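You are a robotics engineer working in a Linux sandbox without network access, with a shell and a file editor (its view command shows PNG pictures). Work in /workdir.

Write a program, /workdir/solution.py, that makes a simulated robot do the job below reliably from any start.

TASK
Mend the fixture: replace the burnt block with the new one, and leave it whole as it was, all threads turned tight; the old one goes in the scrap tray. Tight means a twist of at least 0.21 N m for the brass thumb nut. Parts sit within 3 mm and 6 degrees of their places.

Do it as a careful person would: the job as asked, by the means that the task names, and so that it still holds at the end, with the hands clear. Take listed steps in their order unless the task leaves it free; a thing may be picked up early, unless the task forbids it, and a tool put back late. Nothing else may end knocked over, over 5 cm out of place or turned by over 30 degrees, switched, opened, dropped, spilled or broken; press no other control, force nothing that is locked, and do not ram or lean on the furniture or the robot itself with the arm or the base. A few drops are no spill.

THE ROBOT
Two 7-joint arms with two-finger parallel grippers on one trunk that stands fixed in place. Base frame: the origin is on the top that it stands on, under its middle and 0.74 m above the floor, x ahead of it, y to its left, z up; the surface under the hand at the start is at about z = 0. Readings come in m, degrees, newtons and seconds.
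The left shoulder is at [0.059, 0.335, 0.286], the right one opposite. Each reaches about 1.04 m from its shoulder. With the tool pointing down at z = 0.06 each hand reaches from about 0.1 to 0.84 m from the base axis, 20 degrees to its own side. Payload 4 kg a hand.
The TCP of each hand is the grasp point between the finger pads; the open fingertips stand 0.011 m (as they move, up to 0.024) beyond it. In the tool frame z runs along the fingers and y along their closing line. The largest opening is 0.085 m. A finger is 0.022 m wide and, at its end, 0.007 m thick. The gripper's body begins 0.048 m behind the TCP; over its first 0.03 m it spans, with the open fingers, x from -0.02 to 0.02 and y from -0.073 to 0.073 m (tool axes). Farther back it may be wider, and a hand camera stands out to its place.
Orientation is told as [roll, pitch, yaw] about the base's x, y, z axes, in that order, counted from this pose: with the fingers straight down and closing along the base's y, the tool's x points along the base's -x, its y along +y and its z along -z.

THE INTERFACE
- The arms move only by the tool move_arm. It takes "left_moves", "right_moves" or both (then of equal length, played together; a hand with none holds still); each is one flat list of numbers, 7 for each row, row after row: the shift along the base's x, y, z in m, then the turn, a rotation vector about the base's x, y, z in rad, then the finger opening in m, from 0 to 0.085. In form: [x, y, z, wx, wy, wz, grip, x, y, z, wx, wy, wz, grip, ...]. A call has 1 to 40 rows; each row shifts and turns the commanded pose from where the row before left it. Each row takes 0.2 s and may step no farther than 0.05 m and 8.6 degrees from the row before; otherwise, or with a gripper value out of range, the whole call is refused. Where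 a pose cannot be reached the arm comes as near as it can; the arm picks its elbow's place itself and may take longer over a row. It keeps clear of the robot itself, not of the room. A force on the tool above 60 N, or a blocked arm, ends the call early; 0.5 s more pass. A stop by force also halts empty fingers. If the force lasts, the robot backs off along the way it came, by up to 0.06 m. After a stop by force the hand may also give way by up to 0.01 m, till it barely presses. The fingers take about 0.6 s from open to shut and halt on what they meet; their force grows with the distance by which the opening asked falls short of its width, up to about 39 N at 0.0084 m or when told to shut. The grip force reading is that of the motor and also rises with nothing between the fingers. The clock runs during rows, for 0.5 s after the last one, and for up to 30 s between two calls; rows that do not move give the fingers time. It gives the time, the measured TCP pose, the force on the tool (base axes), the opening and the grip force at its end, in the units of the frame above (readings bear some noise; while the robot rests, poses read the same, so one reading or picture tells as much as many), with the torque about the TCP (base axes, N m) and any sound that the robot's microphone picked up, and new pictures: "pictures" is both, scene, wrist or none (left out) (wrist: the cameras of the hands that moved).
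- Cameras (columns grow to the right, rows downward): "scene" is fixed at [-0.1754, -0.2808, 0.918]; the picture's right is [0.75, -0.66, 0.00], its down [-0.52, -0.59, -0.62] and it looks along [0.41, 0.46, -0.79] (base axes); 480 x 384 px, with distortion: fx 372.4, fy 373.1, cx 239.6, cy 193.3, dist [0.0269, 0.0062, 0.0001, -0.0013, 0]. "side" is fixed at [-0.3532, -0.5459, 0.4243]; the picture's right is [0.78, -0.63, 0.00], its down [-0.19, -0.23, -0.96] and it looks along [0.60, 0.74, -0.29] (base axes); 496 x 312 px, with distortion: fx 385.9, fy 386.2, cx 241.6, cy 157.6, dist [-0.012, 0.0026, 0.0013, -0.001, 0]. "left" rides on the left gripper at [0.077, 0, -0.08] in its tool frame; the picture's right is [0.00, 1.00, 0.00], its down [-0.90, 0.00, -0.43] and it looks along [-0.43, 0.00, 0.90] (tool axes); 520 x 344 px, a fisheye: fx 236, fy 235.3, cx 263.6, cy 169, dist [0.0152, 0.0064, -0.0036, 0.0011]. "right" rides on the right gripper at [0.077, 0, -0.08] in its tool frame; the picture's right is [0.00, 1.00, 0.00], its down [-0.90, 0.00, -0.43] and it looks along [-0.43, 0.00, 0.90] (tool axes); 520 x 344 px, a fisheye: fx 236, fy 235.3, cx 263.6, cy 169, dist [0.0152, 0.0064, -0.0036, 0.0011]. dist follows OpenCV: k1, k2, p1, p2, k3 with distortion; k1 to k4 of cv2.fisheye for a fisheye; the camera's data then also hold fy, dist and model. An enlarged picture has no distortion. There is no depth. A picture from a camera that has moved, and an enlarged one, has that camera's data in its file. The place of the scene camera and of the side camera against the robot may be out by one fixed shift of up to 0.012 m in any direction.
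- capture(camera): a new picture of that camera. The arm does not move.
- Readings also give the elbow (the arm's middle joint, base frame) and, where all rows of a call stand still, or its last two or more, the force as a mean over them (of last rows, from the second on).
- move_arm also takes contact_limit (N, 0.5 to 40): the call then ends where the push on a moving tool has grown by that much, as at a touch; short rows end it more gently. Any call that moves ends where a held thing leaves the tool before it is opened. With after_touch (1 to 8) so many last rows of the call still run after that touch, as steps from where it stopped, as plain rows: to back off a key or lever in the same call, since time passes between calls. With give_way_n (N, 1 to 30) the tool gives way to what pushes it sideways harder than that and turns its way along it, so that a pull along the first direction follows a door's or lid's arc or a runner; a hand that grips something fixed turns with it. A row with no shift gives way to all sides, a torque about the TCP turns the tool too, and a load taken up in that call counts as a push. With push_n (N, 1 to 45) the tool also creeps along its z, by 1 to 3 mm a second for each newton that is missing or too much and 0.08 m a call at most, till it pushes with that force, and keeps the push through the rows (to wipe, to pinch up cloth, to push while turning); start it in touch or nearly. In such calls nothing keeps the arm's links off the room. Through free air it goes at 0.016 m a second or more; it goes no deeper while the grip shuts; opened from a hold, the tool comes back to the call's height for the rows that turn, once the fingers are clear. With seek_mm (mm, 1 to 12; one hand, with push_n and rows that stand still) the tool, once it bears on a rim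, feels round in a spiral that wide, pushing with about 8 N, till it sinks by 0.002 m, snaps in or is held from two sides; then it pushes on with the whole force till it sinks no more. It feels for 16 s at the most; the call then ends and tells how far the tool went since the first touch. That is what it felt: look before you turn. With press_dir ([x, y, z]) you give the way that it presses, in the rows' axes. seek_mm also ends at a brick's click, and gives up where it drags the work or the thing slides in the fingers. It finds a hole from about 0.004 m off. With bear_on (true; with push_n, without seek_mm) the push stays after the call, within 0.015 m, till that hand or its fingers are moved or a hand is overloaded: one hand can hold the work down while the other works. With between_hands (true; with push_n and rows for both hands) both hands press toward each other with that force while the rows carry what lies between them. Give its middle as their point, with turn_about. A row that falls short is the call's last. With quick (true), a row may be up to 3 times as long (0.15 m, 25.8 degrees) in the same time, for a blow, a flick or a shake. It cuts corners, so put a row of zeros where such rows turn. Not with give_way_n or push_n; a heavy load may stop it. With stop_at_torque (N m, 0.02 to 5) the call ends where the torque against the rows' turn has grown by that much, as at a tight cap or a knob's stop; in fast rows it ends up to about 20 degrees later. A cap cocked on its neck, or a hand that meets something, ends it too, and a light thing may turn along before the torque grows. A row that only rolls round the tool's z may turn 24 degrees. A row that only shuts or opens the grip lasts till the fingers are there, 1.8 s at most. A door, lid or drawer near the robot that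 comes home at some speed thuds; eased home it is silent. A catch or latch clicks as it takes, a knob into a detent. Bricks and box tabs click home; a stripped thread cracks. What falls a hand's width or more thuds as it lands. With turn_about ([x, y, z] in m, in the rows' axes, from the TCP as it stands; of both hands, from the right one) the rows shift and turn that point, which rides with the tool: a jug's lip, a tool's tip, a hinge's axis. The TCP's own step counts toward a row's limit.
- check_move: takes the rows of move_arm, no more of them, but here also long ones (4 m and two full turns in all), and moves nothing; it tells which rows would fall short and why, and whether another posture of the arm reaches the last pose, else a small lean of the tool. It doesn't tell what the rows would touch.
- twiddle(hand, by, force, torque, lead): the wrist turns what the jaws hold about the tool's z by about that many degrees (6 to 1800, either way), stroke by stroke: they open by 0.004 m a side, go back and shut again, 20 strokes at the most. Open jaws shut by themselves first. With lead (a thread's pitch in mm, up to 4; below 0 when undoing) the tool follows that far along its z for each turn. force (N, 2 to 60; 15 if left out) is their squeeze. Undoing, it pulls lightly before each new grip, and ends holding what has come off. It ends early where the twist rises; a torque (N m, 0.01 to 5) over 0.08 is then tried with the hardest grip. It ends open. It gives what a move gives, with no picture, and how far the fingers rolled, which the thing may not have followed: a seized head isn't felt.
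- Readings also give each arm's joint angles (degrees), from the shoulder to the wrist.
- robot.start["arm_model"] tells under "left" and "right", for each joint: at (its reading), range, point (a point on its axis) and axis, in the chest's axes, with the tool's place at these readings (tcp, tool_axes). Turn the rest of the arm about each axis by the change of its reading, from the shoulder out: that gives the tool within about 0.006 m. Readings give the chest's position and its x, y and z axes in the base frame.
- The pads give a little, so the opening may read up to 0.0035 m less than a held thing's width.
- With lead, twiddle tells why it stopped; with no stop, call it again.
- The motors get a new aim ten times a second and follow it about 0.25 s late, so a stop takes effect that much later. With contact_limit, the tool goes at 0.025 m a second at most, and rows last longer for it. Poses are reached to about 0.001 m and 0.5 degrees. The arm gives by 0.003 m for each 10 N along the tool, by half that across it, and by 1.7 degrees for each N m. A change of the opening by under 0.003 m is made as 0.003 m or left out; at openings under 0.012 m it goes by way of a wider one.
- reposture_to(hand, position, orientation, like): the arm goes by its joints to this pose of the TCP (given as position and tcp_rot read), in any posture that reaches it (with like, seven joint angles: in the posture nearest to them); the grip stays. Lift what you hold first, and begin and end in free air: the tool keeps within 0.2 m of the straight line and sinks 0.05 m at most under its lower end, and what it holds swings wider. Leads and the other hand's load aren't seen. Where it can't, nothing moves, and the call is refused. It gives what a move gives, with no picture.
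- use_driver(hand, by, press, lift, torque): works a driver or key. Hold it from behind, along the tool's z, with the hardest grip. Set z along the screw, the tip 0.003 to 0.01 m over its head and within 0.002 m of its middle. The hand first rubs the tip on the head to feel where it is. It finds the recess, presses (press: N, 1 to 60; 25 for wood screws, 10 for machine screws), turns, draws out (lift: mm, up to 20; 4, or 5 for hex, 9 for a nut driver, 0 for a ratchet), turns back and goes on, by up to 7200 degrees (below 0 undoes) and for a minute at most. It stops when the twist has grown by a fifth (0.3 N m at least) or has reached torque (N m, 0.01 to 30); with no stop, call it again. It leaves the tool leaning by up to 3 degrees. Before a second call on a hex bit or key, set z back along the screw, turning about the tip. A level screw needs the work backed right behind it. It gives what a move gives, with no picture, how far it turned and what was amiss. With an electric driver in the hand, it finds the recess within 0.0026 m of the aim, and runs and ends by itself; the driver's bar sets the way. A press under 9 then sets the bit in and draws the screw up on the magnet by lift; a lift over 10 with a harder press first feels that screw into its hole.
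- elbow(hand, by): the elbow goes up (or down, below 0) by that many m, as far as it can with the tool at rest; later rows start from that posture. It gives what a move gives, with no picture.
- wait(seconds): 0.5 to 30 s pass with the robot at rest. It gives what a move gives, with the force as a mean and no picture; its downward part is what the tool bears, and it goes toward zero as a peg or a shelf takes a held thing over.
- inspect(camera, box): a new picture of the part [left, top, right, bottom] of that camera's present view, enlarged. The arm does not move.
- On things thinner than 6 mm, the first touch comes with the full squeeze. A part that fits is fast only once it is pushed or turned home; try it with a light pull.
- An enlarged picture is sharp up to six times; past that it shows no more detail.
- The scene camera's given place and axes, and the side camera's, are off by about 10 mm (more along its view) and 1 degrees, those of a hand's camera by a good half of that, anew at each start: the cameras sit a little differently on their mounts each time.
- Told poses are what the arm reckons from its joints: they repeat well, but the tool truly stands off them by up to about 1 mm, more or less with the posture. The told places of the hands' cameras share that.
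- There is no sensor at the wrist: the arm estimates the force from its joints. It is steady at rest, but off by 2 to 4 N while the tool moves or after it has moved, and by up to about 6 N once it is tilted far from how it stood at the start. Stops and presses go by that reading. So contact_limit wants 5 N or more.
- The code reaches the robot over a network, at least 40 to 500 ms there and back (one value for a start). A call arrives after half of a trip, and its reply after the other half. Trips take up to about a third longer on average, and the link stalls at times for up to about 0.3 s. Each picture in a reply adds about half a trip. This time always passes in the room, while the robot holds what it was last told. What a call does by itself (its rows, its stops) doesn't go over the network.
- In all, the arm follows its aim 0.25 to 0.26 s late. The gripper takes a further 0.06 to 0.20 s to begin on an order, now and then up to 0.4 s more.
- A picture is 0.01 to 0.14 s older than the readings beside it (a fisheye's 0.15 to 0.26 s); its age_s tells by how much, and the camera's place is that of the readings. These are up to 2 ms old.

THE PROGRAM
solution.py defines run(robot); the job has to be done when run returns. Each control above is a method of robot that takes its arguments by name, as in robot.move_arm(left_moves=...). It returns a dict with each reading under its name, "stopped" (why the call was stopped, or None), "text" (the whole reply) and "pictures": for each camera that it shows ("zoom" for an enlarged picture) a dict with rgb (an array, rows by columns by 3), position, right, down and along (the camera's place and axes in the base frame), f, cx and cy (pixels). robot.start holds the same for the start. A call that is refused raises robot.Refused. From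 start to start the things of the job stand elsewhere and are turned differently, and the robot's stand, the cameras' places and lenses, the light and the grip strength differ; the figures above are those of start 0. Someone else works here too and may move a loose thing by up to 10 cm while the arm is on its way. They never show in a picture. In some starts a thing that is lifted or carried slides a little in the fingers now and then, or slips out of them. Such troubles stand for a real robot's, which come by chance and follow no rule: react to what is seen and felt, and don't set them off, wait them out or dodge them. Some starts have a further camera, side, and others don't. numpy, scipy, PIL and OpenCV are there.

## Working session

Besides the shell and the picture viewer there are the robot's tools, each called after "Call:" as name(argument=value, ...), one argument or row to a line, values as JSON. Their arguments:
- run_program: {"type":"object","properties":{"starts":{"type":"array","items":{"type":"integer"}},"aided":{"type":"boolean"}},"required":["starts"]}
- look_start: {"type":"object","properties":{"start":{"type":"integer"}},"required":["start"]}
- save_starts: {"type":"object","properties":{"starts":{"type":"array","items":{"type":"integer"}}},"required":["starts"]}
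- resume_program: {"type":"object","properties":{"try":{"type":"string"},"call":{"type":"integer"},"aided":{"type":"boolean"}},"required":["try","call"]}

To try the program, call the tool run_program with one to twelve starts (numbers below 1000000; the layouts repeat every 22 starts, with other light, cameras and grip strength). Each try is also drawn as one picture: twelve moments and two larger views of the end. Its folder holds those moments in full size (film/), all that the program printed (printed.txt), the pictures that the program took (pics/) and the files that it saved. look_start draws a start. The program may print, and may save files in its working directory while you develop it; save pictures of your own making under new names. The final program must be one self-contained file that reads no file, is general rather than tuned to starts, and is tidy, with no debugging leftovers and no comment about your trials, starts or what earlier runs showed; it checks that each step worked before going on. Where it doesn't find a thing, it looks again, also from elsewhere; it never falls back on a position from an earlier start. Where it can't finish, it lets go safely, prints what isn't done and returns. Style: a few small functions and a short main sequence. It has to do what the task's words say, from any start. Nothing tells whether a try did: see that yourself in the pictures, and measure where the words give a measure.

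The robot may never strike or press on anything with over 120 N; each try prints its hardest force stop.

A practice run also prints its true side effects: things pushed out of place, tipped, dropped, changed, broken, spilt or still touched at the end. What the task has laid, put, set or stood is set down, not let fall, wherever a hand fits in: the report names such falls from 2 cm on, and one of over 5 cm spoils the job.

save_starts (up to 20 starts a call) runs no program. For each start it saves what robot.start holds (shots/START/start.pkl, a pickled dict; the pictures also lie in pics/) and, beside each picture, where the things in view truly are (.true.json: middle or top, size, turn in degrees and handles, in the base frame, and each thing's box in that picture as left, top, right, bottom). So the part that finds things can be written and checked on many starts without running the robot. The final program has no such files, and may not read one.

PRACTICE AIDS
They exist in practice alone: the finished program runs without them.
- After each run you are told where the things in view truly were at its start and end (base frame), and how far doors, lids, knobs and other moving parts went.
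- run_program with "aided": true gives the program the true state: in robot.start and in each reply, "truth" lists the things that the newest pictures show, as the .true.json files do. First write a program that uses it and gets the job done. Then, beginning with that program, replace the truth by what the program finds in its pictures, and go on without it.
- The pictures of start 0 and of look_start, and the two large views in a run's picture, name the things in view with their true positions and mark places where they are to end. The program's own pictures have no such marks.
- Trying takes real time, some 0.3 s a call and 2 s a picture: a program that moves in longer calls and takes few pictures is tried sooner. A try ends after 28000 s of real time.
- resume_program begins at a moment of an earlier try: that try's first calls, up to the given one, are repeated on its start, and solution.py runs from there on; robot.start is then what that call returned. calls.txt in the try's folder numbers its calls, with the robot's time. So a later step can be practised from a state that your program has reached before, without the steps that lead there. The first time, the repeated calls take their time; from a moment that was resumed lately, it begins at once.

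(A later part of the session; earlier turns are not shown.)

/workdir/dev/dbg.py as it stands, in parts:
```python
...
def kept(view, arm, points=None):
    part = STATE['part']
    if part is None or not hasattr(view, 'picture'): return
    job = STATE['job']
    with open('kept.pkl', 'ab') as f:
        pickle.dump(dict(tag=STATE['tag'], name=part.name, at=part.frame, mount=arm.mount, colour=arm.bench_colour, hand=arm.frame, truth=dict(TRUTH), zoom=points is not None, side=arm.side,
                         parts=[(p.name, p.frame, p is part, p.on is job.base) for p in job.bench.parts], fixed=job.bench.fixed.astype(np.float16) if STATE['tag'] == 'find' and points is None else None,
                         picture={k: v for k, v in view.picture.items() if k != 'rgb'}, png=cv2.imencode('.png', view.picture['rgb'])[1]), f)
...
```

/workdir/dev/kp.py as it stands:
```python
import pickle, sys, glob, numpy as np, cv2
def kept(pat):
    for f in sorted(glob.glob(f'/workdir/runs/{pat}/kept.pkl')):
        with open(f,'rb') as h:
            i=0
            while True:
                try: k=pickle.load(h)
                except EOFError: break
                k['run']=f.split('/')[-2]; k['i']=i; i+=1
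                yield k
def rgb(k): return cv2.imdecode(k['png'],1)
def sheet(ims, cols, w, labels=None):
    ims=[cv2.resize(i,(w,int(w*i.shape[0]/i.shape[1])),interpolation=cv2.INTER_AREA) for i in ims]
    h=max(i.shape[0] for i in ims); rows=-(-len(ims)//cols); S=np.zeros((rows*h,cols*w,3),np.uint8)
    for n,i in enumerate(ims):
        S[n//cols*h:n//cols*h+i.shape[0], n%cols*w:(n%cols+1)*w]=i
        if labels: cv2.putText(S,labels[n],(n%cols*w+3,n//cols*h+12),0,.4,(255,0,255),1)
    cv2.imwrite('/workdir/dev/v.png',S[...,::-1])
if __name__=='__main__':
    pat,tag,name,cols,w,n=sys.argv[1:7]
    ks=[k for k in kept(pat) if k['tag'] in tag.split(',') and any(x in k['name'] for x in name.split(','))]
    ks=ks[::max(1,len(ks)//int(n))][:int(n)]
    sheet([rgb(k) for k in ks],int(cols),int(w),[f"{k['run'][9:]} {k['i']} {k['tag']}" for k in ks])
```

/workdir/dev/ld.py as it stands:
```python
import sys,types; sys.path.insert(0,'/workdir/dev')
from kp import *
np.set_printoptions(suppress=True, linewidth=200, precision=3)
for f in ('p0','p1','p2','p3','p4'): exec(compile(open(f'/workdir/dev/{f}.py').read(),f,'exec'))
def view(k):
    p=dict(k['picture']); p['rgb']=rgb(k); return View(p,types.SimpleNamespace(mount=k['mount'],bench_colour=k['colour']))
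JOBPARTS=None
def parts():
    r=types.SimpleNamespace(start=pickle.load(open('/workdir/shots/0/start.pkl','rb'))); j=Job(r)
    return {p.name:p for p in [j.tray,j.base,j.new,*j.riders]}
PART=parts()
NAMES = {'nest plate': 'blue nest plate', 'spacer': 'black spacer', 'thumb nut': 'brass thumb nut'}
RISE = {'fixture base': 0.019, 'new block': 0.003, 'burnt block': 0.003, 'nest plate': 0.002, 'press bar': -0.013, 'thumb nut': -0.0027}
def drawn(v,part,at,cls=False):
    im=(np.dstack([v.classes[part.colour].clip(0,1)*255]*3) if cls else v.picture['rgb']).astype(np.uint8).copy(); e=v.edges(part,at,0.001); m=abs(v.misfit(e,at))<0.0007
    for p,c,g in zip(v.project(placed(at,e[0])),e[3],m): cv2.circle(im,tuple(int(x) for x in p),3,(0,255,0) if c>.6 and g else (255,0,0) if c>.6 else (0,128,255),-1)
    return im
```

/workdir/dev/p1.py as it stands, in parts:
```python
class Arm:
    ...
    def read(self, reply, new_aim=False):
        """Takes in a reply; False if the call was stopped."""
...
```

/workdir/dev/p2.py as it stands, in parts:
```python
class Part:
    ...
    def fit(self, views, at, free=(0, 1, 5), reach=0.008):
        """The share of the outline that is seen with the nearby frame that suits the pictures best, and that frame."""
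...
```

Call:
run_program(
  starts=[22,23,25,26,27,28,29,32,33,34,36,40],
  aided=true,
)

```text
start 22: the program ran to its end; ended at 2236 s after 1344 calls; force stops 0; side effects: none; picture: runs/025_start22/film.png
truly, at the start (base frame, m): fixture base middle [0.22, 0.25, 0.071], turned -114.0 degrees; new block middle [0.059, -0.102, 0.015], turned -37.0 degrees; blue nest plate middle [0.22, 0.25, 0.083], turned -114.0 degrees; black spacer middle [0.251, 0.319, 0.1], turned -114.0 degrees; black spacer middle [0.19, 0.181, 0.1], turned -114.0 degrees; press bar middle [0.22, 0.25, 0.112], turned -114.0 degrees; brass thumb nut middle [0.251, 0.319, 0.133], turned -114.0 degrees; brass thumb nut middle [0.19, 0.181, 0.133], turned -114.0 degrees; burnt block middle [0.22, 0.25, 0.067], turned -114.0 degrees; scrap tray top [0.235, -0.16, 0.004], turned -90.0 degrees; bottom left small parts cabinet drawer middle [0.565, 0.096, 0.339], slid to 0.0 (shut 0.0, open 0.125); bottom second small parts cabinet drawer middle [0.565, -0.001, 0.339], slid to 0.0 (shut 0.0, open 0.125); third left small parts cabinet drawer middle [0.565, 0.096, 0.412], slid to 0.0 (shut 0.0, open 0.125); third second small parts cabinet drawer middle [0.565, -0.001, 0.412], slid to 0.0 (shut 0.0, open 0.125); bottom third small parts cabinet drawer middle [0.565, -0.098, 0.339], slid to 0.0 (shut 0.0, open 0.125); second left small parts cabinet drawer middle [0.565, 0.096, 0.485], slid to 0.0 (shut 0.0, open 0.125)
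truly, at the end (base frame, m): fixture base middle [0.22, 0.25, 0.071], turned -114.0 degrees; new block middle [0.22, 0.25, 0.067], turned 66.0 degrees; blue nest plate middle [0.22, 0.249, 0.083], turned -113.0 degrees; black spacer middle [0.251, 0.319, 0.1], turned -52.0 degrees; black spacer middle [0.191, 0.181, 0.1], turned -143.0 degrees; press bar middle [0.22, 0.25, 0.112], turned -113.0 degrees; brass thumb nut middle [0.251, 0.319, 0.133], turned 26.0 degrees; brass thumb nut middle [0.19, 0.181, 0.133], turned 52.0 degrees; burnt block middle [0.237, -0.13, 0.019], turned 180.0 degrees; scrap tray top [0.235, -0.16, 0.004], turned -90.0 degrees; top right small parts cabinet drawer middle [0.565, -0.195, 0.558], slid to 0.0 (shut 0.0, open 0.125); second right small parts cabinet drawer middle [0.565, -0.195, 0.485], slid to 0.0 (shut 0.0, open 0.125); top third small parts cabinet drawer middle [0.565, -0.098, 0.558], slid to 0.0 (shut 0.0, open 0.125); top left small parts cabinet drawer middle [0.565, 0.096, 0.558], slid to 0.0 (shut 0.0, open 0.125); third right small parts cabinet drawer middle [0.565, -0.195, 0.412], slid to 0.0 (shut 0.0, open 0.125); second third small parts cabinet drawer middle [0.565, -0.098, 0.485], slid to 0.0 (shut 0.0, open 0.125)
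truly, parts that move: bottom left small parts cabinet drawer slides from 0 (shut) to 125 (open) mm: 0 at the start, 0 to 0 on the way, 0 at the end; bottom second small parts cabinet drawer slides from 0 (shut) to 125 (open) mm: 0 at the start, 0 to 0 on the way, 0 at the end; third left small parts cabinet drawer slides from 0 (shut) to 125 (open) mm: 0 at the start, 0 to 0 on the way, 0 at the end; third second small parts cabinet drawer slides from 0 (shut) to 125 (open) mm: 0 at the start, 0 to 0 on the way, 0 at the end; bottom third small parts cabinet drawer slides from 0 (shut) to 125 (open) mm: 0 at the start, 0 to 0 on the way, 0 at the end; second left small parts cabinet drawer slides from 0 (shut) to 125 (open) mm: 0 at the start, 0 to 0 on the way, 0 at the end; second right small parts cabinet drawer slides from 0 (shut) to 125 (open) mm: 0 at the start, 0 to 0 on the way, 0 at the end; third right small parts cabinet drawer slides from 0 (shut) to 125 (open) mm: 0 at the start, 0 to 0 on the way, 0 at the end
t 2235.7 troubles []

start 23: the program ran to its end; ended at 1415 s after 853 calls; force stops 0; side effects: none; picture: runs/025_start23/film.png
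truly, at the start (base frame, m): fixture base middle [0.212, -0.045, 0.071], turned -87.0 degrees; new block middle [0.022, -0.139, 0.015], turned 172.0 degrees; blue nest plate middle [0.212, -0.045, 0.083], turned -87.0 degrees; black spacer middle [0.208, 0.03, 0.1], turned -87.0 degrees; black spacer middle [0.217, -0.12, 0.1], turned -87.0 degrees; press bar middle [0.212, -0.045, 0.112], turned -87.0 degrees; brass thumb nut middle [0.208, 0.03, 0.133], turned -87.0 degrees; brass thumb nut middle [0.217, -0.12, 0.133], turned -87.0 degrees; burnt block middle [0.212, -0.045, 0.067], turned -87.0 degrees; scrap tray top [0.235, -0.31, 0.004], turned -90.0 degrees; bottom right small parts cabinet drawer middle [0.565, -0.346, 0.339], slid to 0.0 (shut 0.0, open 0.125); bottom left small parts cabinet drawer middle [0.565, -0.055, 0.339], slid to 0.0 (shut 0.0, open 0.125); third right small parts cabinet drawer middle [0.565, -0.346, 0.412], slid to 0.0 (shut 0.0, open 0.125); third left small parts cabinet drawer middle [0.565, -0.055, 0.412], slid to 0.0 (shut 0.0, open 0.125); second right small parts cabinet drawer middle [0.565, -0.346, 0.485], slid to 0.0 (shut 0.0, open 0.125); leaflet middle [0.457, 0.015, 0.133], turned -72.0 degrees
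truly, at the end (base frame, m): fixture base middle [0.212, -0.045, 0.071], turned -87.0 degrees; new block middle [0.31, 0.291, 0.015], turned -105.0 degrees; blue nest plate middle [0.212, -0.045, 0.083], turned -87.0 degrees; black spacer middle [0.293, 0.115, 0.015], turned -23.0 degrees; black spacer middle [0.216, -0.12, 0.1], turned -87.0 degrees; press bar middle [0.205, 0.202, 0.013], turned 0.0 degrees; brass thumb nut middle [0.223, 0.272, 0.008], turned 75.0 degrees; brass thumb nut middle [0.014, 0.149, 0.008], turned -159.0 degrees; burnt block middle [0.212, -0.045, 0.067], turned -87.0 degrees; scrap tray top [0.235, -0.31, 0.004], turned -90.0 degrees; leaflet middle [0.457, 0.015, 0.133], turned -72.0 degrees; scrap tray middle [0.235, -0.31, 0.015], turned -90.0 degrees; bottom left small parts cabinet drawer middle [0.565, -0.055, 0.339], slid to 0.0 (shut 0.0, open 0.125); bottom second small parts cabinet drawer middle [0.565, -0.152, 0.339], slid to 0.0 (shut 0.0, open 0.125); third left small parts cabinet drawer middle [0.565, -0.055, 0.412], slid to 0.0 (shut 0.0, open 0.125); third second small parts cabinet drawer middle [0.565, -0.152, 0.412], slid to 0.0 (shut 0.0, open 0.125)
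truly, parts that move: bottom right small parts cabinet drawer slides from 0 (shut) to 125 (open) mm: 0 at the start, 0 to 0 on the way, 0 at the end; bottom left small parts cabinet drawer slides from 0 (shut) to 125 (open) mm: 0 at the start, 0 to 0 on the way, 0 at the end; third right small parts cabinet drawer slides from 0 (shut) to 125 (open) mm: 0 at the start, 0 to 0 on the way, 0 at the end; third left small parts cabinet drawer slides from 0 (shut) to 125 (open) mm: 0 at the start, 0 to 0 on the way, 0 at the end; second right small parts cabinet drawer slides from 0 (shut) to 125 (open) mm: 0 at the start, 0 to 0 on the way, 0 at the end; bottom third small parts cabinet drawer slides from 0 (shut) to 125 (open) mm: 0 at the start, 0 to 0 on the way, 0 at the end; third third small parts cabinet drawer slides from 0 (shut) to 125 (open) mm: 0 at the start, 0 to 0 on the way, 0 at the end; top right small parts cabinet drawer slides from 0 (shut) to 125 (open) mm: 0 at the start, 0 to 0 on the way, 0 at the end
The fixture is not mended: the spacer is not to be seen
t 1415.0 troubles ['the spacer does not rest where it was pu', 'the spacer is not to be seen', 'the spacer is not where it was', 'the spacer is not to be seen', 'the spacer is not where it was', 'the spacer is not to be seen', 'the spacer is not where it was', 'the spacer is not to be seen']

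start 25: the program ran to its end; ended at 1762 s after 1033 calls; force stops 0; side effects: none; picture: runs/025_start25/film.png
truly, at the start (base frame, m): fixture base middle [0.186, 0.592, 0.071], turned -98.0 degrees; new block middle [0.068, 0.136, 0.015], turned -179.0 degrees; blue nest plate middle [0.186, 0.592, 0.083], turned -98.0 degrees; black spacer middle [0.197, 0.667, 0.1], turned -98.0 degrees; black spacer middle [0.175, 0.518, 0.1], turned -98.0 degrees; press bar middle [0.186, 0.592, 0.112], turned -98.0 degrees; brass thumb nut middle [0.197, 0.667, 0.133], turned -98.0 degrees; brass thumb nut middle [0.175, 0.518, 0.133], turned -98.0 degrees; burnt block middle [0.186, 0.592, 0.067], turned -98.0 degrees; scrap tray top [0.235, 0.19, 0.004], turned -90.0 degrees; bottom right small parts cabinet drawer middle [0.565, 0.154, 0.339], slid to 0.0 (shut 0.0, open 0.125); bottom third small parts cabinet drawer middle [0.565, 0.251, 0.339], slid to 0.0 (shut 0.0, open 0.125); scrap tray middle [0.235, 0.19, 0.015], turned -90.0 degrees; bottom second small parts cabinet drawer middle [0.565, 0.348, 0.339], slid to 0.0 (shut 0.0, open 0.125); third second small parts cabinet drawer middle [0.565, 0.348, 0.412], slid to 0.0 (shut 0.0, open 0.125); yellow flat plug middle [0.133, -0.068, 0.005], turned -90.0 degrees
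truly, at the end (base frame, m): fixture base middle [0.186, 0.592, 0.071], turned -98.0 degrees; new block middle [0.186, 0.593, 0.067], turned -98.0 degrees; blue nest plate middle [0.048, 0.623, 0.006], turned -90.0 degrees; black spacer middle [0.03, 0.764, 0.015], turned -90.0 degrees; black spacer middle [0.292, 0.57, 0.015], turned 67.0 degrees; press bar middle [0.222, 0.817, 0.013], turned -45.0 degrees; brass thumb nut middle [0.099, 0.816, 0.008], turned 81.0 degrees; brass thumb nut middle [0.083, 0.763, 0.008], turned 90.0 degrees; burnt block middle [0.245, 0.161, 0.019], turned -177.0 degrees; scrap tray top [0.242, 0.193, 0.004], turned -87.0 degrees; leaflet middle [0.439, 0.521, 0.133], turned -76.0 degrees; bottom left small parts cabinet drawer middle [0.565, 0.445, 0.339], slid to 0.0 (shut 0.0, open 0.125); scrap tray middle [0.242, 0.193, 0.015], turned -87.0 degrees
truly, parts that move: bottom right small parts cabinet drawer slides from 0 (shut) to 125 (open) mm: 0 at the start, 0 to 0 on the way, 0 at the end; bottom third small parts cabinet drawer slides from 0 (shut) to 125 (open) mm: 0 at the start, 0 to 0 on the way, 0 at the end; bottom second small parts cabinet drawer slides from 0 (shut) to 125 (open) mm: 0 at the start, 0 to 0 on the way, 0 at the end; third second small parts cabinet drawer slides from 0 (shut) to 125 (open) mm: 0 at the start, 0 to 0 on the way, 0 at the end; second second small parts cabinet drawer slides from 0 (shut) to 125 (open) mm: 0 at the start, 0 to 0 on the way, 0 at the end; top second small parts cabinet drawer slides from 0 (shut) to 125 (open) mm: 0 at the start, 0 to 0 on the way, 0 at the end; second left small parts cabinet drawer slides from 0 (shut) to 125 (open) mm: 0 at the start, 0 to 0 on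 the way, 0 at the end; top left small parts cabinet drawer slides from 0 (shut) to 125 (open) mm: 0 at the start, 0 to 0 on the way, 0 at the end
The fixture is not mended: there is no way to move the new block
t 1761.9 troubles ['the new block did not go down', 'there is no way to move the new block', 'there is no way to move the new block', 'there is no way to move the new block', 'there is no way to move the new block', 'there is no way to move the new block', 'there is no way to move the new block', 'the arm was stopped on its way']

start 26: the program ran to its end; ended at 2236 s after 1361 calls; force stops 0; side effects: none; picture: runs/025_start26/film.png
truly, at the start (base frame, m): fixture base middle [0.201, 0.577, 0.071], turned -125.0 degrees; new block middle [0.038, 0.203, 0.015], turned 77.0 degrees; blue nest plate middle [0.201, 0.577, 0.083], turned -125.0 degrees; black spacer middle [0.244, 0.638, 0.1], turned -125.0 degrees; black spacer middle [0.158, 0.516, 0.1], turned -125.0 degrees; press bar middle [0.201, 0.577, 0.112], turned -125.0 degrees; brass thumb nut middle [0.244, 0.638, 0.133], turned -125.0 degrees; brass thumb nut middle [0.158, 0.516, 0.133], turned -125.0 degrees; burnt block middle [0.201, 0.577, 0.067], turned -125.0 degrees; scrap tray top [0.224, 0.304, 0.004], turned -86.0 degrees; bottom right small parts cabinet drawer middle [0.565, 0.154, 0.339], slid to 0.0 (shut 0.0, open 0.125); third right small parts cabinet drawer middle [0.565, 0.154, 0.412], slid to 0.0 (shut 0.0, open 0.125); second right small parts cabinet drawer middle [0.565, 0.154, 0.485], slid to 0.0 (shut 0.0, open 0.125); bottom third small parts cabinet drawer middle [0.565, 0.251, 0.339], slid to 0.0 (shut 0.0, open 0.125); third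 third small parts cabinet drawer middle [0.565, 0.251, 0.412], slid to 0.0 (shut 0.0, open 0.125); second third small parts cabinet drawer middle [0.565, 0.251, 0.485], slid to 0.0 (shut 0.0, open 0.125)
truly, at the end (base frame, m): fixture base middle [0.201, 0.578, 0.071], turned -125.0 degrees; new block middle [0.201, 0.578, 0.067], turned -125.0 degrees; blue nest plate middle [0.201, 0.577, 0.083], turned -125.0 degrees; black spacer middle [0.244, 0.639, 0.1], turned -100.0 degrees; black spacer middle [0.158, 0.516, 0.1], turned -79.0 degrees; press bar middle [0.201, 0.577, 0.112], turned -125.0 degrees; brass thumb nut middle [0.244, 0.639, 0.133], turned -142.0 degrees; brass thumb nut middle [0.158, 0.516, 0.133], turned -13.0 degrees; burnt block middle [0.225, 0.29, 0.019], turned 94.0 degrees; scrap tray top [0.224, 0.304, 0.004], turned -86.0 degrees; second second small parts cabinet drawer middle [0.565, 0.348, 0.485], slid to 0.0 (shut 0.0, open 0.125); second third small parts cabinet drawer middle [0.565, 0.251, 0.485], slid to 0.0 (shut 0.0, open 0.125); top right small parts cabinet drawer middle [0.565, 0.154, 0.558], slid to 0.0 (shut 0.0, open 0.125); second left small parts cabinet drawer middle [0.565, 0.445, 0.485], slid to 0.0 (shut 0.0, open 0.125); second right small parts cabinet drawer middle [0.565, 0.154, 0.485], slid to 0.0 (shut 0.0, open 0.125); third second small parts cabinet drawer middle [0.565, 0.348, 0.412], slid to 0.0 (shut 0.0, open 0.125)
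truly, parts that move: bottom right small parts cabinet drawer slides from 0 (shut) to 125 (open) mm: 0 at the start, 0 to 0 on the way, 0 at the end; third right small parts cabinet drawer slides from 0 (shut) to 125 (open) mm: 0 at the start, 0 to 0 on the way, 0 at the end; second right small parts cabinet drawer slides from 0 (shut) to 125 (open) mm: 0 at the start, 0 to 0 on the way, 0 at the end; bottom third small parts cabinet drawer slides from 0 (shut) to 125 (open) mm: 0 at the start, 0 to 0 on the way, 0 at the end; third third small parts cabinet drawer slides from 0 (shut) to 125 (open) mm: 0 at the start, 0 to 0 on the way, 0 at the end; second third small parts cabinet drawer slides from 0 (shut) to 125 (open) mm: 0 at the start, 0 to 0 on the way, 0 at the end; second second small parts cabinet drawer slides from 0 (shut) to 125 (open) mm: 0 at the start, 0 to 0 on the way, 0 at the end; third second small parts cabinet drawer slides from 0 (shut) to 125 (open) mm: 0 at the start, 0 to 0 on the way, 0 at the end
DROP nest plate pick [0.1999 0.5772 0.1367]
t 2235.8 troubles ['the nest plate did not come away', 'the fingers missed the burnt block', 'the nest plate is not where it was']

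start 27: the program ran to its end; ended at 2225 s after 1324 calls; force stops 0; side effects: none; picture: runs/025_start27/film.png
truly, at the start (base frame, m): fixture base middle [0.243, 0.041, 0.071], turned -105.0 degrees; new block middle [0.022, -0.127, 0.015], turned 79.0 degrees; blue nest plate middle [0.243, 0.041, 0.083], turned -105.0 degrees; black spacer middle [0.262, 0.113, 0.1], turned -105.0 degrees; black spacer middle [0.223, -0.031, 0.1], turned -105.0 degrees; press bar middle [0.243, 0.041, 0.112], turned -105.0 degrees; brass thumb nut middle [0.262, 0.113, 0.133], turned -105.0 degrees; brass thumb nut middle [0.223, -0.031, 0.133], turned -105.0 degrees; burnt block middle [0.243, 0.041, 0.067], turned -105.0 degrees; scrap tray top [0.235, -0.21, 0.004], turned -90.0 degrees; bottom third small parts cabinet drawer middle [0.565, -0.148, 0.339], slid to 0.0 (shut 0.0, open 0.125); third third small parts cabinet drawer middle [0.565, -0.148, 0.412], slid to 0.0 (shut 0.0, open 0.125); bottom right small parts cabinet drawer middle [0.565, -0.245, 0.339], slid to 0.0 (shut 0.0, open 0.125); third right small parts cabinet drawer middle [0.565, -0.245, 0.412], slid to 0.0 (shut 0.0, open 0.125); bottom second small parts cabinet drawer middle [0.565, -0.051, 0.339], slid to 0.0 (shut 0.0, open 0.125); third second small parts cabinet drawer middle [0.565, -0.051, 0.412], slid to 0.0 (shut 0.0, open 0.125)
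truly, at the end (base frame, m): fixture base middle [0.242, 0.042, 0.071], turned -105.0 degrees; new block middle [0.242, 0.042, 0.067], turned 75.0 degrees; blue nest plate middle [0.242, 0.042, 0.083], turned -105.0 degrees; black spacer middle [0.261, 0.114, 0.1], turned -134.0 degrees; black spacer middle [0.222, -0.031, 0.1], turned -129.0 degrees; press bar middle [0.241, 0.041, 0.112], turned -105.0 degrees; brass thumb nut middle [0.261, 0.114, 0.133], turned 53.0 degrees; brass thumb nut middle [0.222, -0.031, 0.133], turned -5.0 degrees; burnt block middle [0.253, -0.196, 0.019], turned -90.0 degrees; scrap tray top [0.236, -0.21, 0.004], turned -90.0 degrees; top right small parts cabinet drawer middle [0.565, -0.245, 0.558], slid to 0.0 (shut 0.0, open 0.125); second right small parts cabinet drawer middle [0.565, -0.245, 0.485], slid to 0.0 (shut 0.0, open 0.125); top third small parts cabinet drawer middle [0.565, -0.148, 0.558], slid to 0.0 (shut 0.0, open 0.125); second third small parts cabinet drawer middle [0.565, -0.148, 0.485], slid to 0.0 (shut 0.0, open 0.125); third right small parts cabinet drawer middle [0.565, -0.245, 0.412], slid to 0.0 (shut 0.0, open 0.125); top second small parts cabinet drawer middle [0.565, -0.051, 0.558], slid to 0.0 (shut 0.0, open 0.125)
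truly, parts that move: bottom third small parts cabinet drawer slides from 0 (shut) to 125 (open) mm: 0 at the start, 0 to 0 on the way, 0 at the end; third third small parts cabinet drawer slides from 0 (shut) to 125 (open) mm: 0 at the start, 0 to 0 on the way, 0 at the end; bottom right small parts cabinet drawer slides from 0 (shut) to 125 (open) mm: 0 at the start, 0 to 0 on the way, 0 at the end; third right small parts cabinet drawer slides from 0 (shut) to 125 (open) mm: 0 at the start, 0 to 0 on the way, 0 at the end; bottom second small parts cabinet drawer slides from 0 (shut) to 125 (open) mm: 0 at the start, 0 to 0 on the way, 0 at the end; third second small parts cabinet drawer slides from 0 (shut) to 125 (open) mm: 0 at the start, 0 to 0 on the way, 0 at the end; second right small parts cabinet drawer slides from 0 (shut) to 125 (open) mm: 0 at the start, 0 to 0 on the way, 0 at the end; top right small parts cabinet drawer slides from 0 (shut) to 125 (open) mm: 0 at the start, 0 to 0 on the way, 0 at the end
t 2225.3 troubles []

start 28: the program ran to its end; ended at 2087 s after 1365 calls; force stops 0; side effects: none; picture: runs/025_start28/film.png
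truly, at the start (base frame, m): fixture base middle [0.187, 0.057, 0.071], turned -93.0 degrees; new block middle [-0.038, -0.107, 0.015], turned 103.0 degrees; blue nest plate middle [0.187, 0.057, 0.083], turned -93.0 degrees; black spacer middle [0.191, 0.131, 0.1], turned -93.0 degrees; black spacer middle [0.183, -0.018, 0.1], turned -93.0 degrees; press bar middle [0.187, 0.057, 0.112], turned -93.0 degrees; brass thumb nut middle [0.191, 0.131, 0.133], turned -93.0 degrees; brass thumb nut middle [0.183, -0.018, 0.133], turned -93.0 degrees; burnt block middle [0.187, 0.057, 0.067], turned -93.0 degrees; scrap tray top [0.146, -0.187, 0.004], turned -94.0 degrees; bottom second small parts cabinet drawer middle [0.515, -0.102, 0.339], slid to 0.0 (shut 0.0, open 0.125); third second small parts cabinet drawer middle [0.515, -0.102, 0.412], slid to 0.0 (shut 0.0, open 0.125); bottom left small parts cabinet drawer middle [0.515, -0.005, 0.339], slid to 0.0 (shut 0.0, open 0.125); third left small parts cabinet drawer middle [0.515, -0.005, 0.412], slid to 0.0 (shut 0.0, open 0.125); bottom third small parts cabinet drawer middle [0.515, -0.199, 0.339], slid to 0.0 (shut 0.0, open 0.125); third third small parts cabinet drawer middle [0.515, -0.199, 0.412], slid to 0.0 (shut 0.0, open 0.125)
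truly, at the end (base frame, m): fixture base middle [0.187, 0.057, 0.071], turned -93.0 degrees; new block middle [0.187, 0.057, 0.067], turned -93.0 degrees; blue nest plate middle [0.187, 0.057, 0.083], turned -93.0 degrees; black spacer middle [0.191, 0.131, 0.1], turned -13.0 degrees; black spacer middle [0.183, -0.018, 0.1], turned -129.0 degrees; press bar middle [0.188, 0.056, 0.112], turned -93.0 degrees; brass thumb nut middle [0.191, 0.131, 0.133], turned 55.0 degrees; brass thumb nut middle [0.183, -0.018, 0.133], turned 29.0 degrees; burnt block middle [0.149, -0.156, 0.019], turned -4.0 degrees; scrap tray top [0.146, -0.187, 0.004], turned -94.0 degrees; top right small parts cabinet drawer middle [0.515, -0.296, 0.558], slid to 0.0 (shut 0.0, open 0.125); top third small parts cabinet drawer middle [0.515, -0.199, 0.558], slid to 0.0 (shut 0.0, open 0.125); second right small parts cabinet drawer middle [0.515, -0.296, 0.485], slid to 0.0 (shut 0.0, open 0.125); second third small parts cabinet drawer middle [0.515, -0.199, 0.485], slid to 0.0 (shut 0.0, open 0.125); top second small parts cabinet drawer middle [0.515, -0.102, 0.558], slid to 0.0 (shut 0.0, open 0.125); third right small parts cabinet drawer middle [0.515, -0.296, 0.412], slid to 0.0 (shut 0.0, open 0.125)
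truly, parts that move: bottom second small parts cabinet drawer slides from 0 (shut) to 125 (open) mm: 0 at the start, 0 to 0 on the way, 0 at the end; third second small parts cabinet drawer slides from 0 (shut) to 125 (open) mm: 0 at the start, 0 to 0 on the way, 0 at the end; bottom left small parts cabinet drawer slides from 0 (shut) to 125 (open) mm: 0 at the start, 0 to 0 on the way, 0 at the end; third left small parts cabinet drawer slides from 0 (shut) to 125 (open) mm: 0 at the start, 0 to 0 on the way, 0 at the end; bottom third small parts cabinet drawer slides from 0 (shut) to 125 (open) mm: 0 at the start, 0 to 0 on the way, 0 at the end; third third small parts cabinet drawer slides from 0 (shut) to 125 (open) mm: 0 at the start, 0 to 0 on the way, 0 at the end; second right small parts cabinet drawer slides from 0 (shut) to 125 (open) mm: 0 at the start, 0 to 0 on the way, 0 at the end; third right small parts cabinet drawer slides from 0 (shut) to 125 (open) mm: 0 at the start, 0 to 0 on the way, 0 at the end
t 2087.3 troubles []

start 29: the program ran to its end; ended at 2348 s after 1365 calls; force stops 0; side effects: none; picture: runs/025_start29/film.png
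truly, at the start (base frame, m): fixture base middle [0.255, 0.046, 0.071], turned -89.0 degrees; new block middle [-0.006, -0.158, 0.015], turned 99.0 degrees; blue nest plate middle [0.255, 0.046, 0.083], turned -89.0 degrees; black spacer middle [0.254, 0.121, 0.1], turned -89.0 degrees; black spacer middle [0.257, -0.029, 0.1], turned -89.0 degrees; press bar middle [0.255, 0.046, 0.112], turned -89.0 degrees; brass thumb nut middle [0.254, 0.121, 0.133], turned -89.0 degrees; brass thumb nut middle [0.257, -0.029, 0.133], turned -89.0 degrees; burnt block middle [0.255, 0.046, 0.067], turned -89.0 degrees; scrap tray top [0.235, -0.31, 0.004], turned -90.0 degrees; bottom third small parts cabinet drawer middle [0.565, -0.248, 0.339], slid to 0.0 (shut 0.0, open 0.125); third third small parts cabinet drawer middle [0.565, -0.248, 0.412], slid to 0.0 (shut 0.0, open 0.125); bottom second small parts cabinet drawer middle [0.565, -0.151, 0.339], slid to 0.0 (shut 0.0, open 0.125); third second small parts cabinet drawer middle [0.565, -0.151, 0.412], slid to 0.0 (shut 0.0, open 0.125); bottom right small parts cabinet drawer middle [0.565, -0.346, 0.339], slid to 0.0 (shut 0.0, open 0.125); third right small parts cabinet drawer middle [0.565, -0.346, 0.412], slid to 0.0 (shut 0.0, open 0.125)
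truly, at the end (base frame, m): fixture base middle [0.255, 0.045, 0.071], turned -89.0 degrees; new block middle [0.255, 0.045, 0.067], turned -89.0 degrees; blue nest plate middle [0.254, 0.045, 0.083], turned -90.0 degrees; black spacer middle [0.254, 0.12, 0.1], turned -108.0 degrees; press bar middle [0.255, 0.046, 0.112], turned -89.0 degrees; brass thumb nut middle [0.254, 0.12, 0.133], turned 30.0 degrees; brass thumb nut middle [0.255, -0.03, 0.133], turned 45.0 degrees; burnt block middle [0.236, -0.294, 0.019], turned -120.0 degrees; scrap tray top [0.235, -0.31, 0.004], turned -90.0 degrees; top right small parts cabinet drawer middle [0.565, -0.346, 0.558], slid to 0.0 (shut 0.0, open 0.125); top third small parts cabinet drawer middle [0.565, -0.248, 0.558], slid to 0.0 (shut 0.0, open 0.125); second right small parts cabinet drawer middle [0.565, -0.346, 0.485], slid to 0.0 (shut 0.0, open 0.125); second third small parts cabinet drawer middle [0.565, -0.248, 0.485], slid to 0.0 (shut 0.0, open 0.125); top second small parts cabinet drawer middle [0.565, -0.151, 0.558], slid to 0.0 (shut 0.0, open 0.125); second second small parts cabinet drawer middle [0.565, -0.151, 0.485], slid to 0.0 (shut 0.0, open 0.125); third right small parts cabinet drawer middle [0.565, -0.346, 0.412], slid to 0.0 (shut 0.0, open 0.125)
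truly, parts that move: bottom third small parts cabinet drawer slides from 0 (shut) to 125 (open) mm: 0 at the start, 0 to 0 on the way, 0 at the end; third third small parts cabinet drawer slides from 0 (shut) to 125 (open) mm: 0 at the start, 0 to 0 on the way, 0 at the end; bottom second small parts cabinet drawer slides from 0 (shut) to 125 (open) mm: 0 at the start, 0 to 0 on the way, 0 at the end; third second small parts cabinet drawer slides from 0 (shut) to 125 (open) mm: 0 at the start, 0 to 0 on the way, 0 at the end; bottom right small parts cabinet drawer slides from 0 (shut) to 125 (open) mm: 0 at the start, 0 to 0 on the way, 0 at the end; third right small parts cabinet drawer slides from 0 (shut) to 125 (open) mm: 0 at the start, 0 to 0 on the way, 0 at the end; second third small parts cabinet drawer slides from 0 (shut) to 125 (open) mm: 0 at the start, 0 to 0 on the way, 0 at the end; second second small parts cabinet drawer slides from 0 (shut) to 125 (open) mm: 0 at the start, 0 to 0 on the way, 0 at the end
t 2347.7 troubles ['the new block has been moved', 'the press bar does not rest where it was', 'there is no way to move the press bar', 'there is no way to move the press bar']

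start 32: the program ran to its end; ended at 2116 s after 1251 calls; force stops 0; side effects: none; picture: runs/025_start32/film.png
truly, at the start (base frame, m): fixture base middle [0.202, -0.086, 0.071], turned 107.0 degrees; new block middle [-0.012, -0.132, 0.015], turned 168.0 degrees; blue nest plate middle [0.202, -0.086, 0.083], turned 107.0 degrees; black spacer middle [0.225, -0.158, 0.1], turned 107.0 degrees; black spacer middle [0.18, -0.014, 0.1], turned 107.0 degrees; press bar middle [0.202, -0.086, 0.112], turned 107.0 degrees; brass thumb nut middle [0.225, -0.158, 0.133], turned 107.0 degrees; brass thumb nut middle [0.18, -0.014, 0.133], turned 107.0 degrees; burnt block middle [0.202, -0.086, 0.067], turned 107.0 degrees; scrap tray top [0.015, 0.16, 0.004], turned 90.0 degrees
truly, at the end (base frame, m): fixture base middle [0.204, -0.085, 0.071], turned 106.0 degrees; new block middle [0.203, -0.085, 0.067], turned 106.0 degrees; blue nest plate middle [0.203, -0.085, 0.083], turned 106.0 degrees; black spacer middle [0.224, -0.157, 0.1], turned 60.0 degrees; black spacer middle [0.183, -0.012, 0.1], turned -7.0 degrees; press bar middle [0.203, -0.084, 0.112], turned 106.0 degrees; brass thumb nut middle [0.225, -0.157, 0.133], turned -67.0 degrees; brass thumb nut middle [0.183, -0.013, 0.133], turned 136.0 degrees; burnt block middle [0.015, 0.13, 0.019], turned -180.0 degrees; scrap tray top [0.015, 0.16, 0.004], turned 90.0 degrees
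truly, parts that move: bottom left small parts cabinet drawer slides from 0 (shut) to 125 (open) mm: 0 at the start, 0 to 0 on the way, 0 at the end; bottom second small parts cabinet drawer slides from 0 (shut) to 125 (open) mm: 0 at the start, 0 to 0 on the way, 0 at the end; third left small parts cabinet drawer slides from 0 (shut) to 125 (open) mm: 0 at the start, 0 to 0 on the way, 0 at the end; third second small parts cabinet drawer slides from 0 (shut) to 125 (open) mm: 0 at the start, 0 to 0 on the way, 0 at the end; bottom third small parts cabinet drawer slides from 0 (shut) to 125 (open) mm: 0 at the start, 0 to 0 on the way, 0 at the end; bottom right small parts cabinet drawer slides from 0 (shut) to 125 (open) mm: 0 at the start, 0 to 0 on the way, 0 at the end
t 2116.3 troubles ['the press bar did not go down', 'the press bar did not go down', 'the press bar does not rest where it was']

start 33: the program ran to its end; ended at 2418 s after 1667 calls; force stops 0; side effects: none; picture: runs/025_start33/film.png
truly, at the start (base frame, m): fixture base middle [0.192, -0.123, 0.071], turned 59.0 degrees; new block middle [0.159, 0.103, 0.015], turned 140.0 degrees; blue nest plate middle [0.192, -0.123, 0.083], turned 59.0 degrees; black spacer middle [0.153, -0.187, 0.1], turned 59.0 degrees; black spacer middle [0.231, -0.059, 0.1], turned 59.0 degrees; press bar middle [0.192, -0.123, 0.112], turned 59.0 degrees; brass thumb nut middle [0.153, -0.187, 0.133], turned 59.0 degrees; brass thumb nut middle [0.231, -0.059, 0.133], turned 59.0 degrees; burnt block middle [0.192, -0.123, 0.067], turned 59.0 degrees; scrap tray top [0.015, 0.16, 0.004], turned 90.0 degrees
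truly, at the end (base frame, m): fixture base middle [0.192, -0.126, 0.071], turned 60.0 degrees; new block middle [0.192, -0.125, 0.067], turned -120.0 degrees; blue nest plate middle [0.192, -0.126, 0.083], turned 60.0 degrees; black spacer middle [0.155, -0.191, 0.1], turned -119.0 degrees; black spacer middle [0.23, -0.061, 0.1], turned -167.0 degrees; press bar middle [0.192, -0.126, 0.112], turned 60.0 degrees; brass thumb nut middle [0.155, -0.191, 0.133], turned 102.0 degrees; brass thumb nut middle [0.23, -0.061, 0.133], turned -136.0 degrees; burnt block middle [0.015, 0.161, 0.019], turned -59.0 degrees; scrap tray top [0.015, 0.16, 0.004], turned 90.0 degrees
truly, parts that move: bottom left small parts cabinet drawer slides from 0 (shut) to 125 (open) mm: 0 at the start, 0 to 0 on the way, 0 at the end; bottom second small parts cabinet drawer slides from 0 (shut) to 125 (open) mm: 0 at the start, 0 to 0 on the way, 0 at the end
DROP thumb nut put [0.2572 0.2056 0.1978]
t 2417.9 troubles ['the new block has been moved', 'the arm was stopped on its way']

start 34: the program ran to its end; ended at 1617 s after 1083 calls; force stops 0; side effects: none; picture: runs/025_start34/film.png
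truly, at the start (base frame, m): fixture base middle [0.196, 0.114, 0.071], turned -101.0 degrees; new block middle [0.011, -0.134, 0.015], turned 63.0 degrees; blue nest plate middle [0.196, 0.114, 0.083], turned -101.0 degrees; black spacer middle [0.21, 0.188, 0.1], turned -101.0 degrees; black spacer middle [0.182, 0.04, 0.1], turned -101.0 degrees; press bar middle [0.196, 0.114, 0.112], turned -101.0 degrees; brass thumb nut middle [0.21, 0.188, 0.133], turned -101.0 degrees; brass thumb nut middle [0.182, 0.04, 0.133], turned -101.0 degrees; burnt block middle [0.196, 0.114, 0.067], turned -101.0 degrees; scrap tray top [0.185, -0.16, 0.004], turned -90.0 degrees; bottom second small parts cabinet drawer middle [0.515, -0.002, 0.339], slid to 0.0 (shut 0.0, open 0.125); bottom left small parts cabinet drawer middle [0.515, 0.095, 0.339], slid to 0.0 (shut 0.0, open 0.125); third second small parts cabinet drawer middle [0.515, -0.002, 0.412], slid to 0.0 (shut 0.0, open 0.125); bottom third small parts cabinet drawer middle [0.515, -0.099, 0.339], slid to 0.0 (shut 0.0, open 0.125); third left small parts cabinet drawer middle [0.515, 0.095, 0.412], slid to 0.0 (shut 0.0, open 0.125); third third small parts cabinet drawer middle [0.515, -0.099, 0.412], slid to 0.0 (shut 0.0, open 0.125)
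truly, at the end (base frame, m): fixture base middle [0.195, 0.114, 0.071], turned -100.0 degrees; new block middle [0.31, -0.165, 0.015], turned 90.0 degrees; blue nest plate middle [0.195, 0.114, 0.083], turned -100.0 degrees; black spacer middle [0.135, -0.042, 0.015], turned -113.0 degrees; black spacer middle [0.311, -0.078, 0.015], turned -22.0 degrees; press bar middle [0.222, 0.325, 0.013], turned -45.0 degrees; brass thumb nut middle [-0.007, 0.169, 0.008], turned -38.0 degrees; brass thumb nut middle [0.292, -0.026, 0.008], turned -152.0 degrees; burnt block middle [0.195, 0.114, 0.067], turned -100.0 degrees; scrap tray top [0.185, -0.16, 0.004], turned -90.0 degrees; leaflet middle [0.421, 0.101, 0.133], turned -88.0 degrees; top right small parts cabinet drawer middle [0.515, -0.196, 0.558], slid to -0.0 (shut 0.0, open 0.125); second right small parts cabinet drawer middle [0.515, -0.196, 0.485], slid to -0.0 (shut 0.0, open 0.125); scrap tray middle [0.185, -0.16, 0.015], turned -90.0 degrees; top third small parts cabinet drawer middle [0.515, -0.099, 0.558], slid to 0.0 (shut 0.0, open 0.125); third right small parts cabinet drawer middle [0.515, -0.196, 0.412], slid to 0.0 (shut 0.0, open 0.125)
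truly, parts that move: bottom second small parts cabinet drawer slides from 0 (shut) to 125 (open) mm: 0 at the start, 0 to 0 on the way, 0 at the end; bottom left small parts cabinet drawer slides from 0 (shut) to 125 (open) mm: 0 at the start, 0 to 0 on the way, 0 at the end; third second small parts cabinet drawer slides from 0 (shut) to 125 (open) mm: 0 at the start, 0 to 0 on the way, 0 at the end; bottom third small parts cabinet drawer slides from 0 (shut) to 125 (open) mm: 0 at the start, 0 to 0 on the way, 0 at the end; third left small parts cabinet drawer slides from 0 (shut) to 125 (open) mm: 0 at the start, 0 to 0 on the way, 0 at the end; third third small parts cabinet drawer slides from 0 (shut) to 125 (open) mm: 0 at the start, 0 to 0 on the way, 0 at the end; second right small parts cabinet drawer slides from 0 (shut) to 125 (open) mm: 0 at the start, 0 to 0 on the way, -0 at the end; third right small parts cabinet drawer slides from 0 (shut) to 125 (open) mm: 0 at the start, 0 to 0 on the way, 0 at the end
The fixture is not mended: there is no way to move the spacer
t 1616.8 troubles ['the spacer does not rest where it was pu', 'the spacer is not where it was', 'the spacer is not to be seen', 'the spacer is not to be seen', 'the spacer is not where it was', 'the spacer is not where it was', 'the spacer is not to be seen', 'the arm was stopped on its way']

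start 36: the program ran to its end; ended at 1886 s after 1169 calls; force stops 0; side effects: none; picture: runs/025_start36/film.png
truly, at the start (base frame, m): fixture base middle [0.252, 0.059, 0.071], turned -77.0 degrees; new block middle [0.059, -0.139, 0.015], turned 133.0 degrees; blue nest plate middle [0.252, 0.059, 0.083], turned -77.0 degrees; black spacer middle [0.234, 0.132, 0.1], turned -77.0 degrees; black spacer middle [0.269, -0.014, 0.1], turned -77.0 degrees; press bar middle [0.252, 0.059, 0.112], turned -77.0 degrees; brass thumb nut middle [0.234, 0.132, 0.133], turned -77.0 degrees; brass thumb nut middle [0.269, -0.014, 0.133], turned -77.0 degrees; burnt block middle [0.252, 0.059, 0.067], turned -77.0 degrees; scrap tray top [0.235, -0.31, 0.004], turned -90.0 degrees; bottom third small parts cabinet drawer middle [0.565, -0.249, 0.339], slid to 0.0 (shut 0.0, open 0.125); bottom second small parts cabinet drawer middle [0.565, -0.152, 0.339], slid to 0.0 (shut 0.0, open 0.125); third third small parts cabinet drawer middle [0.565, -0.249, 0.412], slid to 0.0 (shut 0.0, open 0.125); third second small parts cabinet drawer middle [0.565, -0.152, 0.412], slid to 0.0 (shut 0.0, open 0.125); second third small parts cabinet drawer middle [0.565, -0.249, 0.485], slid to 0.0 (shut 0.0, open 0.125); second second small parts cabinet drawer middle [0.565, -0.152, 0.485], slid to 0.0 (shut 0.0, open 0.125)
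truly, at the end (base frame, m): fixture base middle [0.252, 0.059, 0.071], turned -77.0 degrees; new block middle [0.252, 0.059, 0.067], turned -77.0 degrees; blue nest plate middle [0.251, 0.059, 0.083], turned -77.0 degrees; black spacer middle [0.269, -0.014, 0.1], turned -7.0 degrees; press bar middle [0.252, 0.06, 0.112], turned 103.0 degrees; brass thumb nut middle [0.234, 0.132, 0.133], turned 27.0 degrees; brass thumb nut middle [0.269, -0.014, 0.133], turned 90.0 degrees; burnt block middle [0.236, -0.296, 0.019], turned -90.0 degrees; scrap tray top [0.235, -0.31, 0.004], turned -90.0 degrees; top right small parts cabinet drawer middle [0.565, -0.346, 0.558], slid to 0.0 (shut 0.0, open 0.125); top third small parts cabinet drawer middle [0.565, -0.249, 0.558], slid to 0.0 (shut 0.0, open 0.125); second right small parts cabinet drawer middle [0.565, -0.346, 0.485], slid to 0.0 (shut 0.0, open 0.125); second third small parts cabinet drawer middle [0.565, -0.249, 0.485], slid to 0.0 (shut 0.0, open 0.125); top second small parts cabinet drawer middle [0.565, -0.152, 0.558], slid to 0.0 (shut 0.0, open 0.125); second second small parts cabinet drawer middle [0.565, -0.152, 0.485], slid to 0.0 (shut 0.0, open 0.125); third right small parts cabinet drawer middle [0.565, -0.346, 0.412], slid to 0.0 (shut 0.0, open 0.125)
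truly, parts that move: bottom third small parts cabinet drawer slides from 0 (shut) to 125 (open) mm: 0 at the start, 0 to 0 on the way, 0 at the end; bottom second small parts cabinet drawer slides from 0 (shut) to 125 (open) mm: 0 at the start, 0 to 0 on the way, 0 at the end; third third small parts cabinet drawer slides from 0 (shut) to 125 (open) mm: 0 at the start, 0 to 0 on the way, 0 at the end; third second small parts cabinet drawer slides from 0 (shut) to 125 (open) mm: 0 at the start, 0 to 0 on the way, 0 at the end; second third small parts cabinet drawer slides from 0 (shut) to 125 (open) mm: 0 at the start, 0 to 0 on the way, 0 at the end; second second small parts cabinet drawer slides from 0 (shut) to 125 (open) mm: 0 at the start, 0 to 0 on the way, 0 at the end; second right small parts cabinet drawer slides from 0 (shut) to 125 (open) mm: 0 at the start, 0 to 0 on the way, 0 at the end; third right small parts cabinet drawer slides from 0 (shut) to 125 (open) mm: 0 at the start, 0 to 0 on the way, 0 at the end
t 1886.0 troubles ['the new block has been moved']

start 40: the program ran to its end; ended at 2527 s after 1380 calls; force stops 0; side effects: none; picture: runs/025_start40/film.png
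truly, at the start (base frame, m): fixture base middle [0.151, 0.589, 0.071], turned -141.0 degrees; new block middle [0.012, 0.212, 0.015], turned -127.0 degrees; blue nest plate middle [0.151, 0.589, 0.083], turned -141.0 degrees; black spacer middle [0.209, 0.636, 0.1], turned -141.0 degrees; black spacer middle [0.093, 0.541, 0.1], turned -141.0 degrees; press bar middle [0.151, 0.589, 0.112], turned -141.0 degrees; brass thumb nut middle [0.209, 0.636, 0.133], turned -141.0 degrees; brass thumb nut middle [0.093, 0.541, 0.133], turned -141.0 degrees; burnt block middle [0.151, 0.589, 0.067], turned -141.0 degrees; scrap tray top [0.185, 0.14, 0.004], turned -90.0 degrees; third right small parts cabinet drawer middle [0.515, 0.104, 0.412], slid to 0.0 (shut 0.0, open 0.125); bottom right small parts cabinet drawer middle [0.515, 0.104, 0.339], slid to 0.0 (shut 0.0, open 0.125); second right small parts cabinet drawer middle [0.515, 0.104, 0.485], slid to 0.0 (shut 0.0, open 0.125); third third small parts cabinet drawer middle [0.515, 0.201, 0.412], slid to 0.0 (shut 0.0, open 0.125); bottom third small parts cabinet drawer middle [0.515, 0.201, 0.339], slid to 0.0 (shut 0.0, open 0.125); second third small parts cabinet drawer middle [0.515, 0.201, 0.485], slid to 0.0 (shut 0.0, open 0.125)
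truly, at the end (base frame, m): fixture base middle [0.151, 0.588, 0.071], turned -140.0 degrees; new block middle [0.15, 0.588, 0.067], turned -140.0 degrees; blue nest plate middle [0.151, 0.589, 0.083], turned -141.0 degrees; black spacer middle [0.209, 0.636, 0.1], turned -151.0 degrees; black spacer middle [0.092, 0.54, 0.1], turned 153.0 degrees; press bar middle [0.15, 0.588, 0.112], turned -141.0 degrees; brass thumb nut middle [0.208, 0.636, 0.133], turned 21.0 degrees; brass thumb nut middle [0.093, 0.541, 0.133], turned 179.0 degrees; burnt block middle [0.186, 0.11, 0.019], turned 180.0 degrees; scrap tray top [0.185, 0.14, 0.004], turned -90.0 degrees; top second small parts cabinet drawer middle [0.515, 0.298, 0.558], slid to 0.0 (shut 0.0, open 0.125); top left small parts cabinet drawer middle [0.515, 0.395, 0.558], slid to 0.0 (shut 0.0, open 0.125); top third small parts cabinet drawer middle [0.515, 0.201, 0.558], slid to 0.0 (shut 0.0, open 0.125); second second small parts cabinet drawer middle [0.515, 0.298, 0.485], slid to 0.0 (shut 0.0, open 0.125); second left small parts cabinet drawer middle [0.515, 0.395, 0.485], slid to 0.0 (shut 0.0, open 0.125); second third small parts cabinet drawer middle [0.515, 0.201, 0.485], slid to 0.0 (shut 0.0, open 0.125)
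truly, parts that move: third right small parts cabinet drawer slides from 0 (shut) to 125 (open) mm: 0 at the start, 0 to 0 on the way, 0 at the end; bottom right small parts cabinet drawer slides from 0 (shut) to 125 (open) mm: 0 at the start, 0 to 0 on the way, 0 at the end; second right small parts cabinet drawer slides from 0 (shut) to 125 (open) mm: 0 at the start, 0 to 0 on the way, 0 at the end; third third small parts cabinet drawer slides from 0 (shut) to 125 (open) mm: 0 at the start, 0 to 0 on the way, 0 at the end; bottom third small parts cabinet drawer slides from 0 (shut) to 125 (open) mm: 0 at the start, 0 to 0 on the way, 0 at the end; second third small parts cabinet drawer slides from 0 (shut) to 125 (open) mm: 0 at the start, 0 to 0 on the way, 0 at the end; second second small parts cabinet drawer slides from 0 (shut) to 125 (open) mm: 0 at the start, 0 to 0 on the way, 0 at the end; third second small parts cabinet drawer slides from 0 (shut) to 125 (open) mm: 0 at the start, 0 to 0 on the way, 0 at the end
t 2526.7 troubles ['the scrap tray is not where it was', 'the press bar does not rest where it was']
```

```bash
cd /workdir; cat > /tmp/t.py <<'EOF'
exec(open('dev/ld.py').read())
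ims=[];lab=[]
for run,name in (('025_start23','spacer'),('025_start34','spacer'),('025_start29','press bar'),('025_start40','press bar'),('025_start32','press bar')):
    ks=list(kept(run)); f=[i for i,k in enumerate(ks) if k['tag']=='find' and k['name']==name][0]; k=ks[f-1]; part=PART[name]; v=view(k)
    ims.append([drawn(v,part,k['at']),drawn(v,part,k['at'],1)]); print(run,k['i'],k['tag'],k['at'][:3,3].round(3),part.fit([v],k['at'])[0].round(2))
sheet([i[j] for j in range(2) for i in ims],5,250)
EOF
python3 /tmp/t.py; grep -n -B9 -m1 "TROUBLE the new block did not go down" runs/025_start25/log.txt | sed 's/ q \[[^]]*\]//; s/  */ /g' | cut -c1-230
```

```text
025_start23 25 put [0.292 0.115 0.015] 0.28
025_start34 28 put [ 0.31  -0.078  0.015] 0.37
025_start29 52 put [0.255 0.03  0.052] 0.14
025_start40 71 put [0.16  0.597 0.052] 0.49
025_start32 75 put [ 0.205 -0.09   0.052] 0.52
892- l 862 1312.3 [177.6 74.8 31.4] [ 0.3 0.1 179.3] F [-0.9 0.2 2.1] T 0.13 o 54.5 0.0 
893- l 863 1313.4 [177.8 74.9 31.9] [ 0.3 0.1 179.8] F [-0.3 0.6 2. ] T -0.05 o 54.5 0.1 
894- l 864 1314.7 [177.7 75. 31.8] [ 0.3 0.1 179.8] F [-0.2 1. 2.3] T -0.08 o 40.0 31.3 
895- l 865 1315.8 [177.6 75.1 44.3] [ 0.3 0.1 179.8] F [ 0.2 0. -0.6] T 0.08 o 40.0 30.9 
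896- l 866 1322.2 [185.3 590.9 138.6] [ 0.2 -0.1 -98.1] F [ 0.4 -0.5 -0.1] T 0.18 o 40.0 31.0 
897-refit locate 1 fixture base [186 591 71] lean 0 e [-0.3 0.8 0. ] yaw 0.2 tilt 0 by [ 0.3 -0.2 0. ] seen 0.71
898-fit put 1 new block [185 591 123] lean 0 e [ 0.6 0.1 -0.8] yaw 0.1 tilt 0 by [0. 0. 1.] seen 0.44
899- l 869 1324.2 [186.3 590.8 104.2] [ 0. 0.1 -98.2] F [ 0. 1.1 -0.9] T 0.16 o 40.0 31.1 
900- l 870 1325.8 [186.2 591.4 99.6] [ 0. 0. -98.2] F [ 0.2 -0.5 5.1] T -0.05 o 27.1 0.3 stopped in row 4 (left hand): CONTACT
901:TROUBLE the new block did not go down | fixture base [186 591 71] lean 0 e [-0.3 0.8 0. ] yaw 0.2 tilt 0
```

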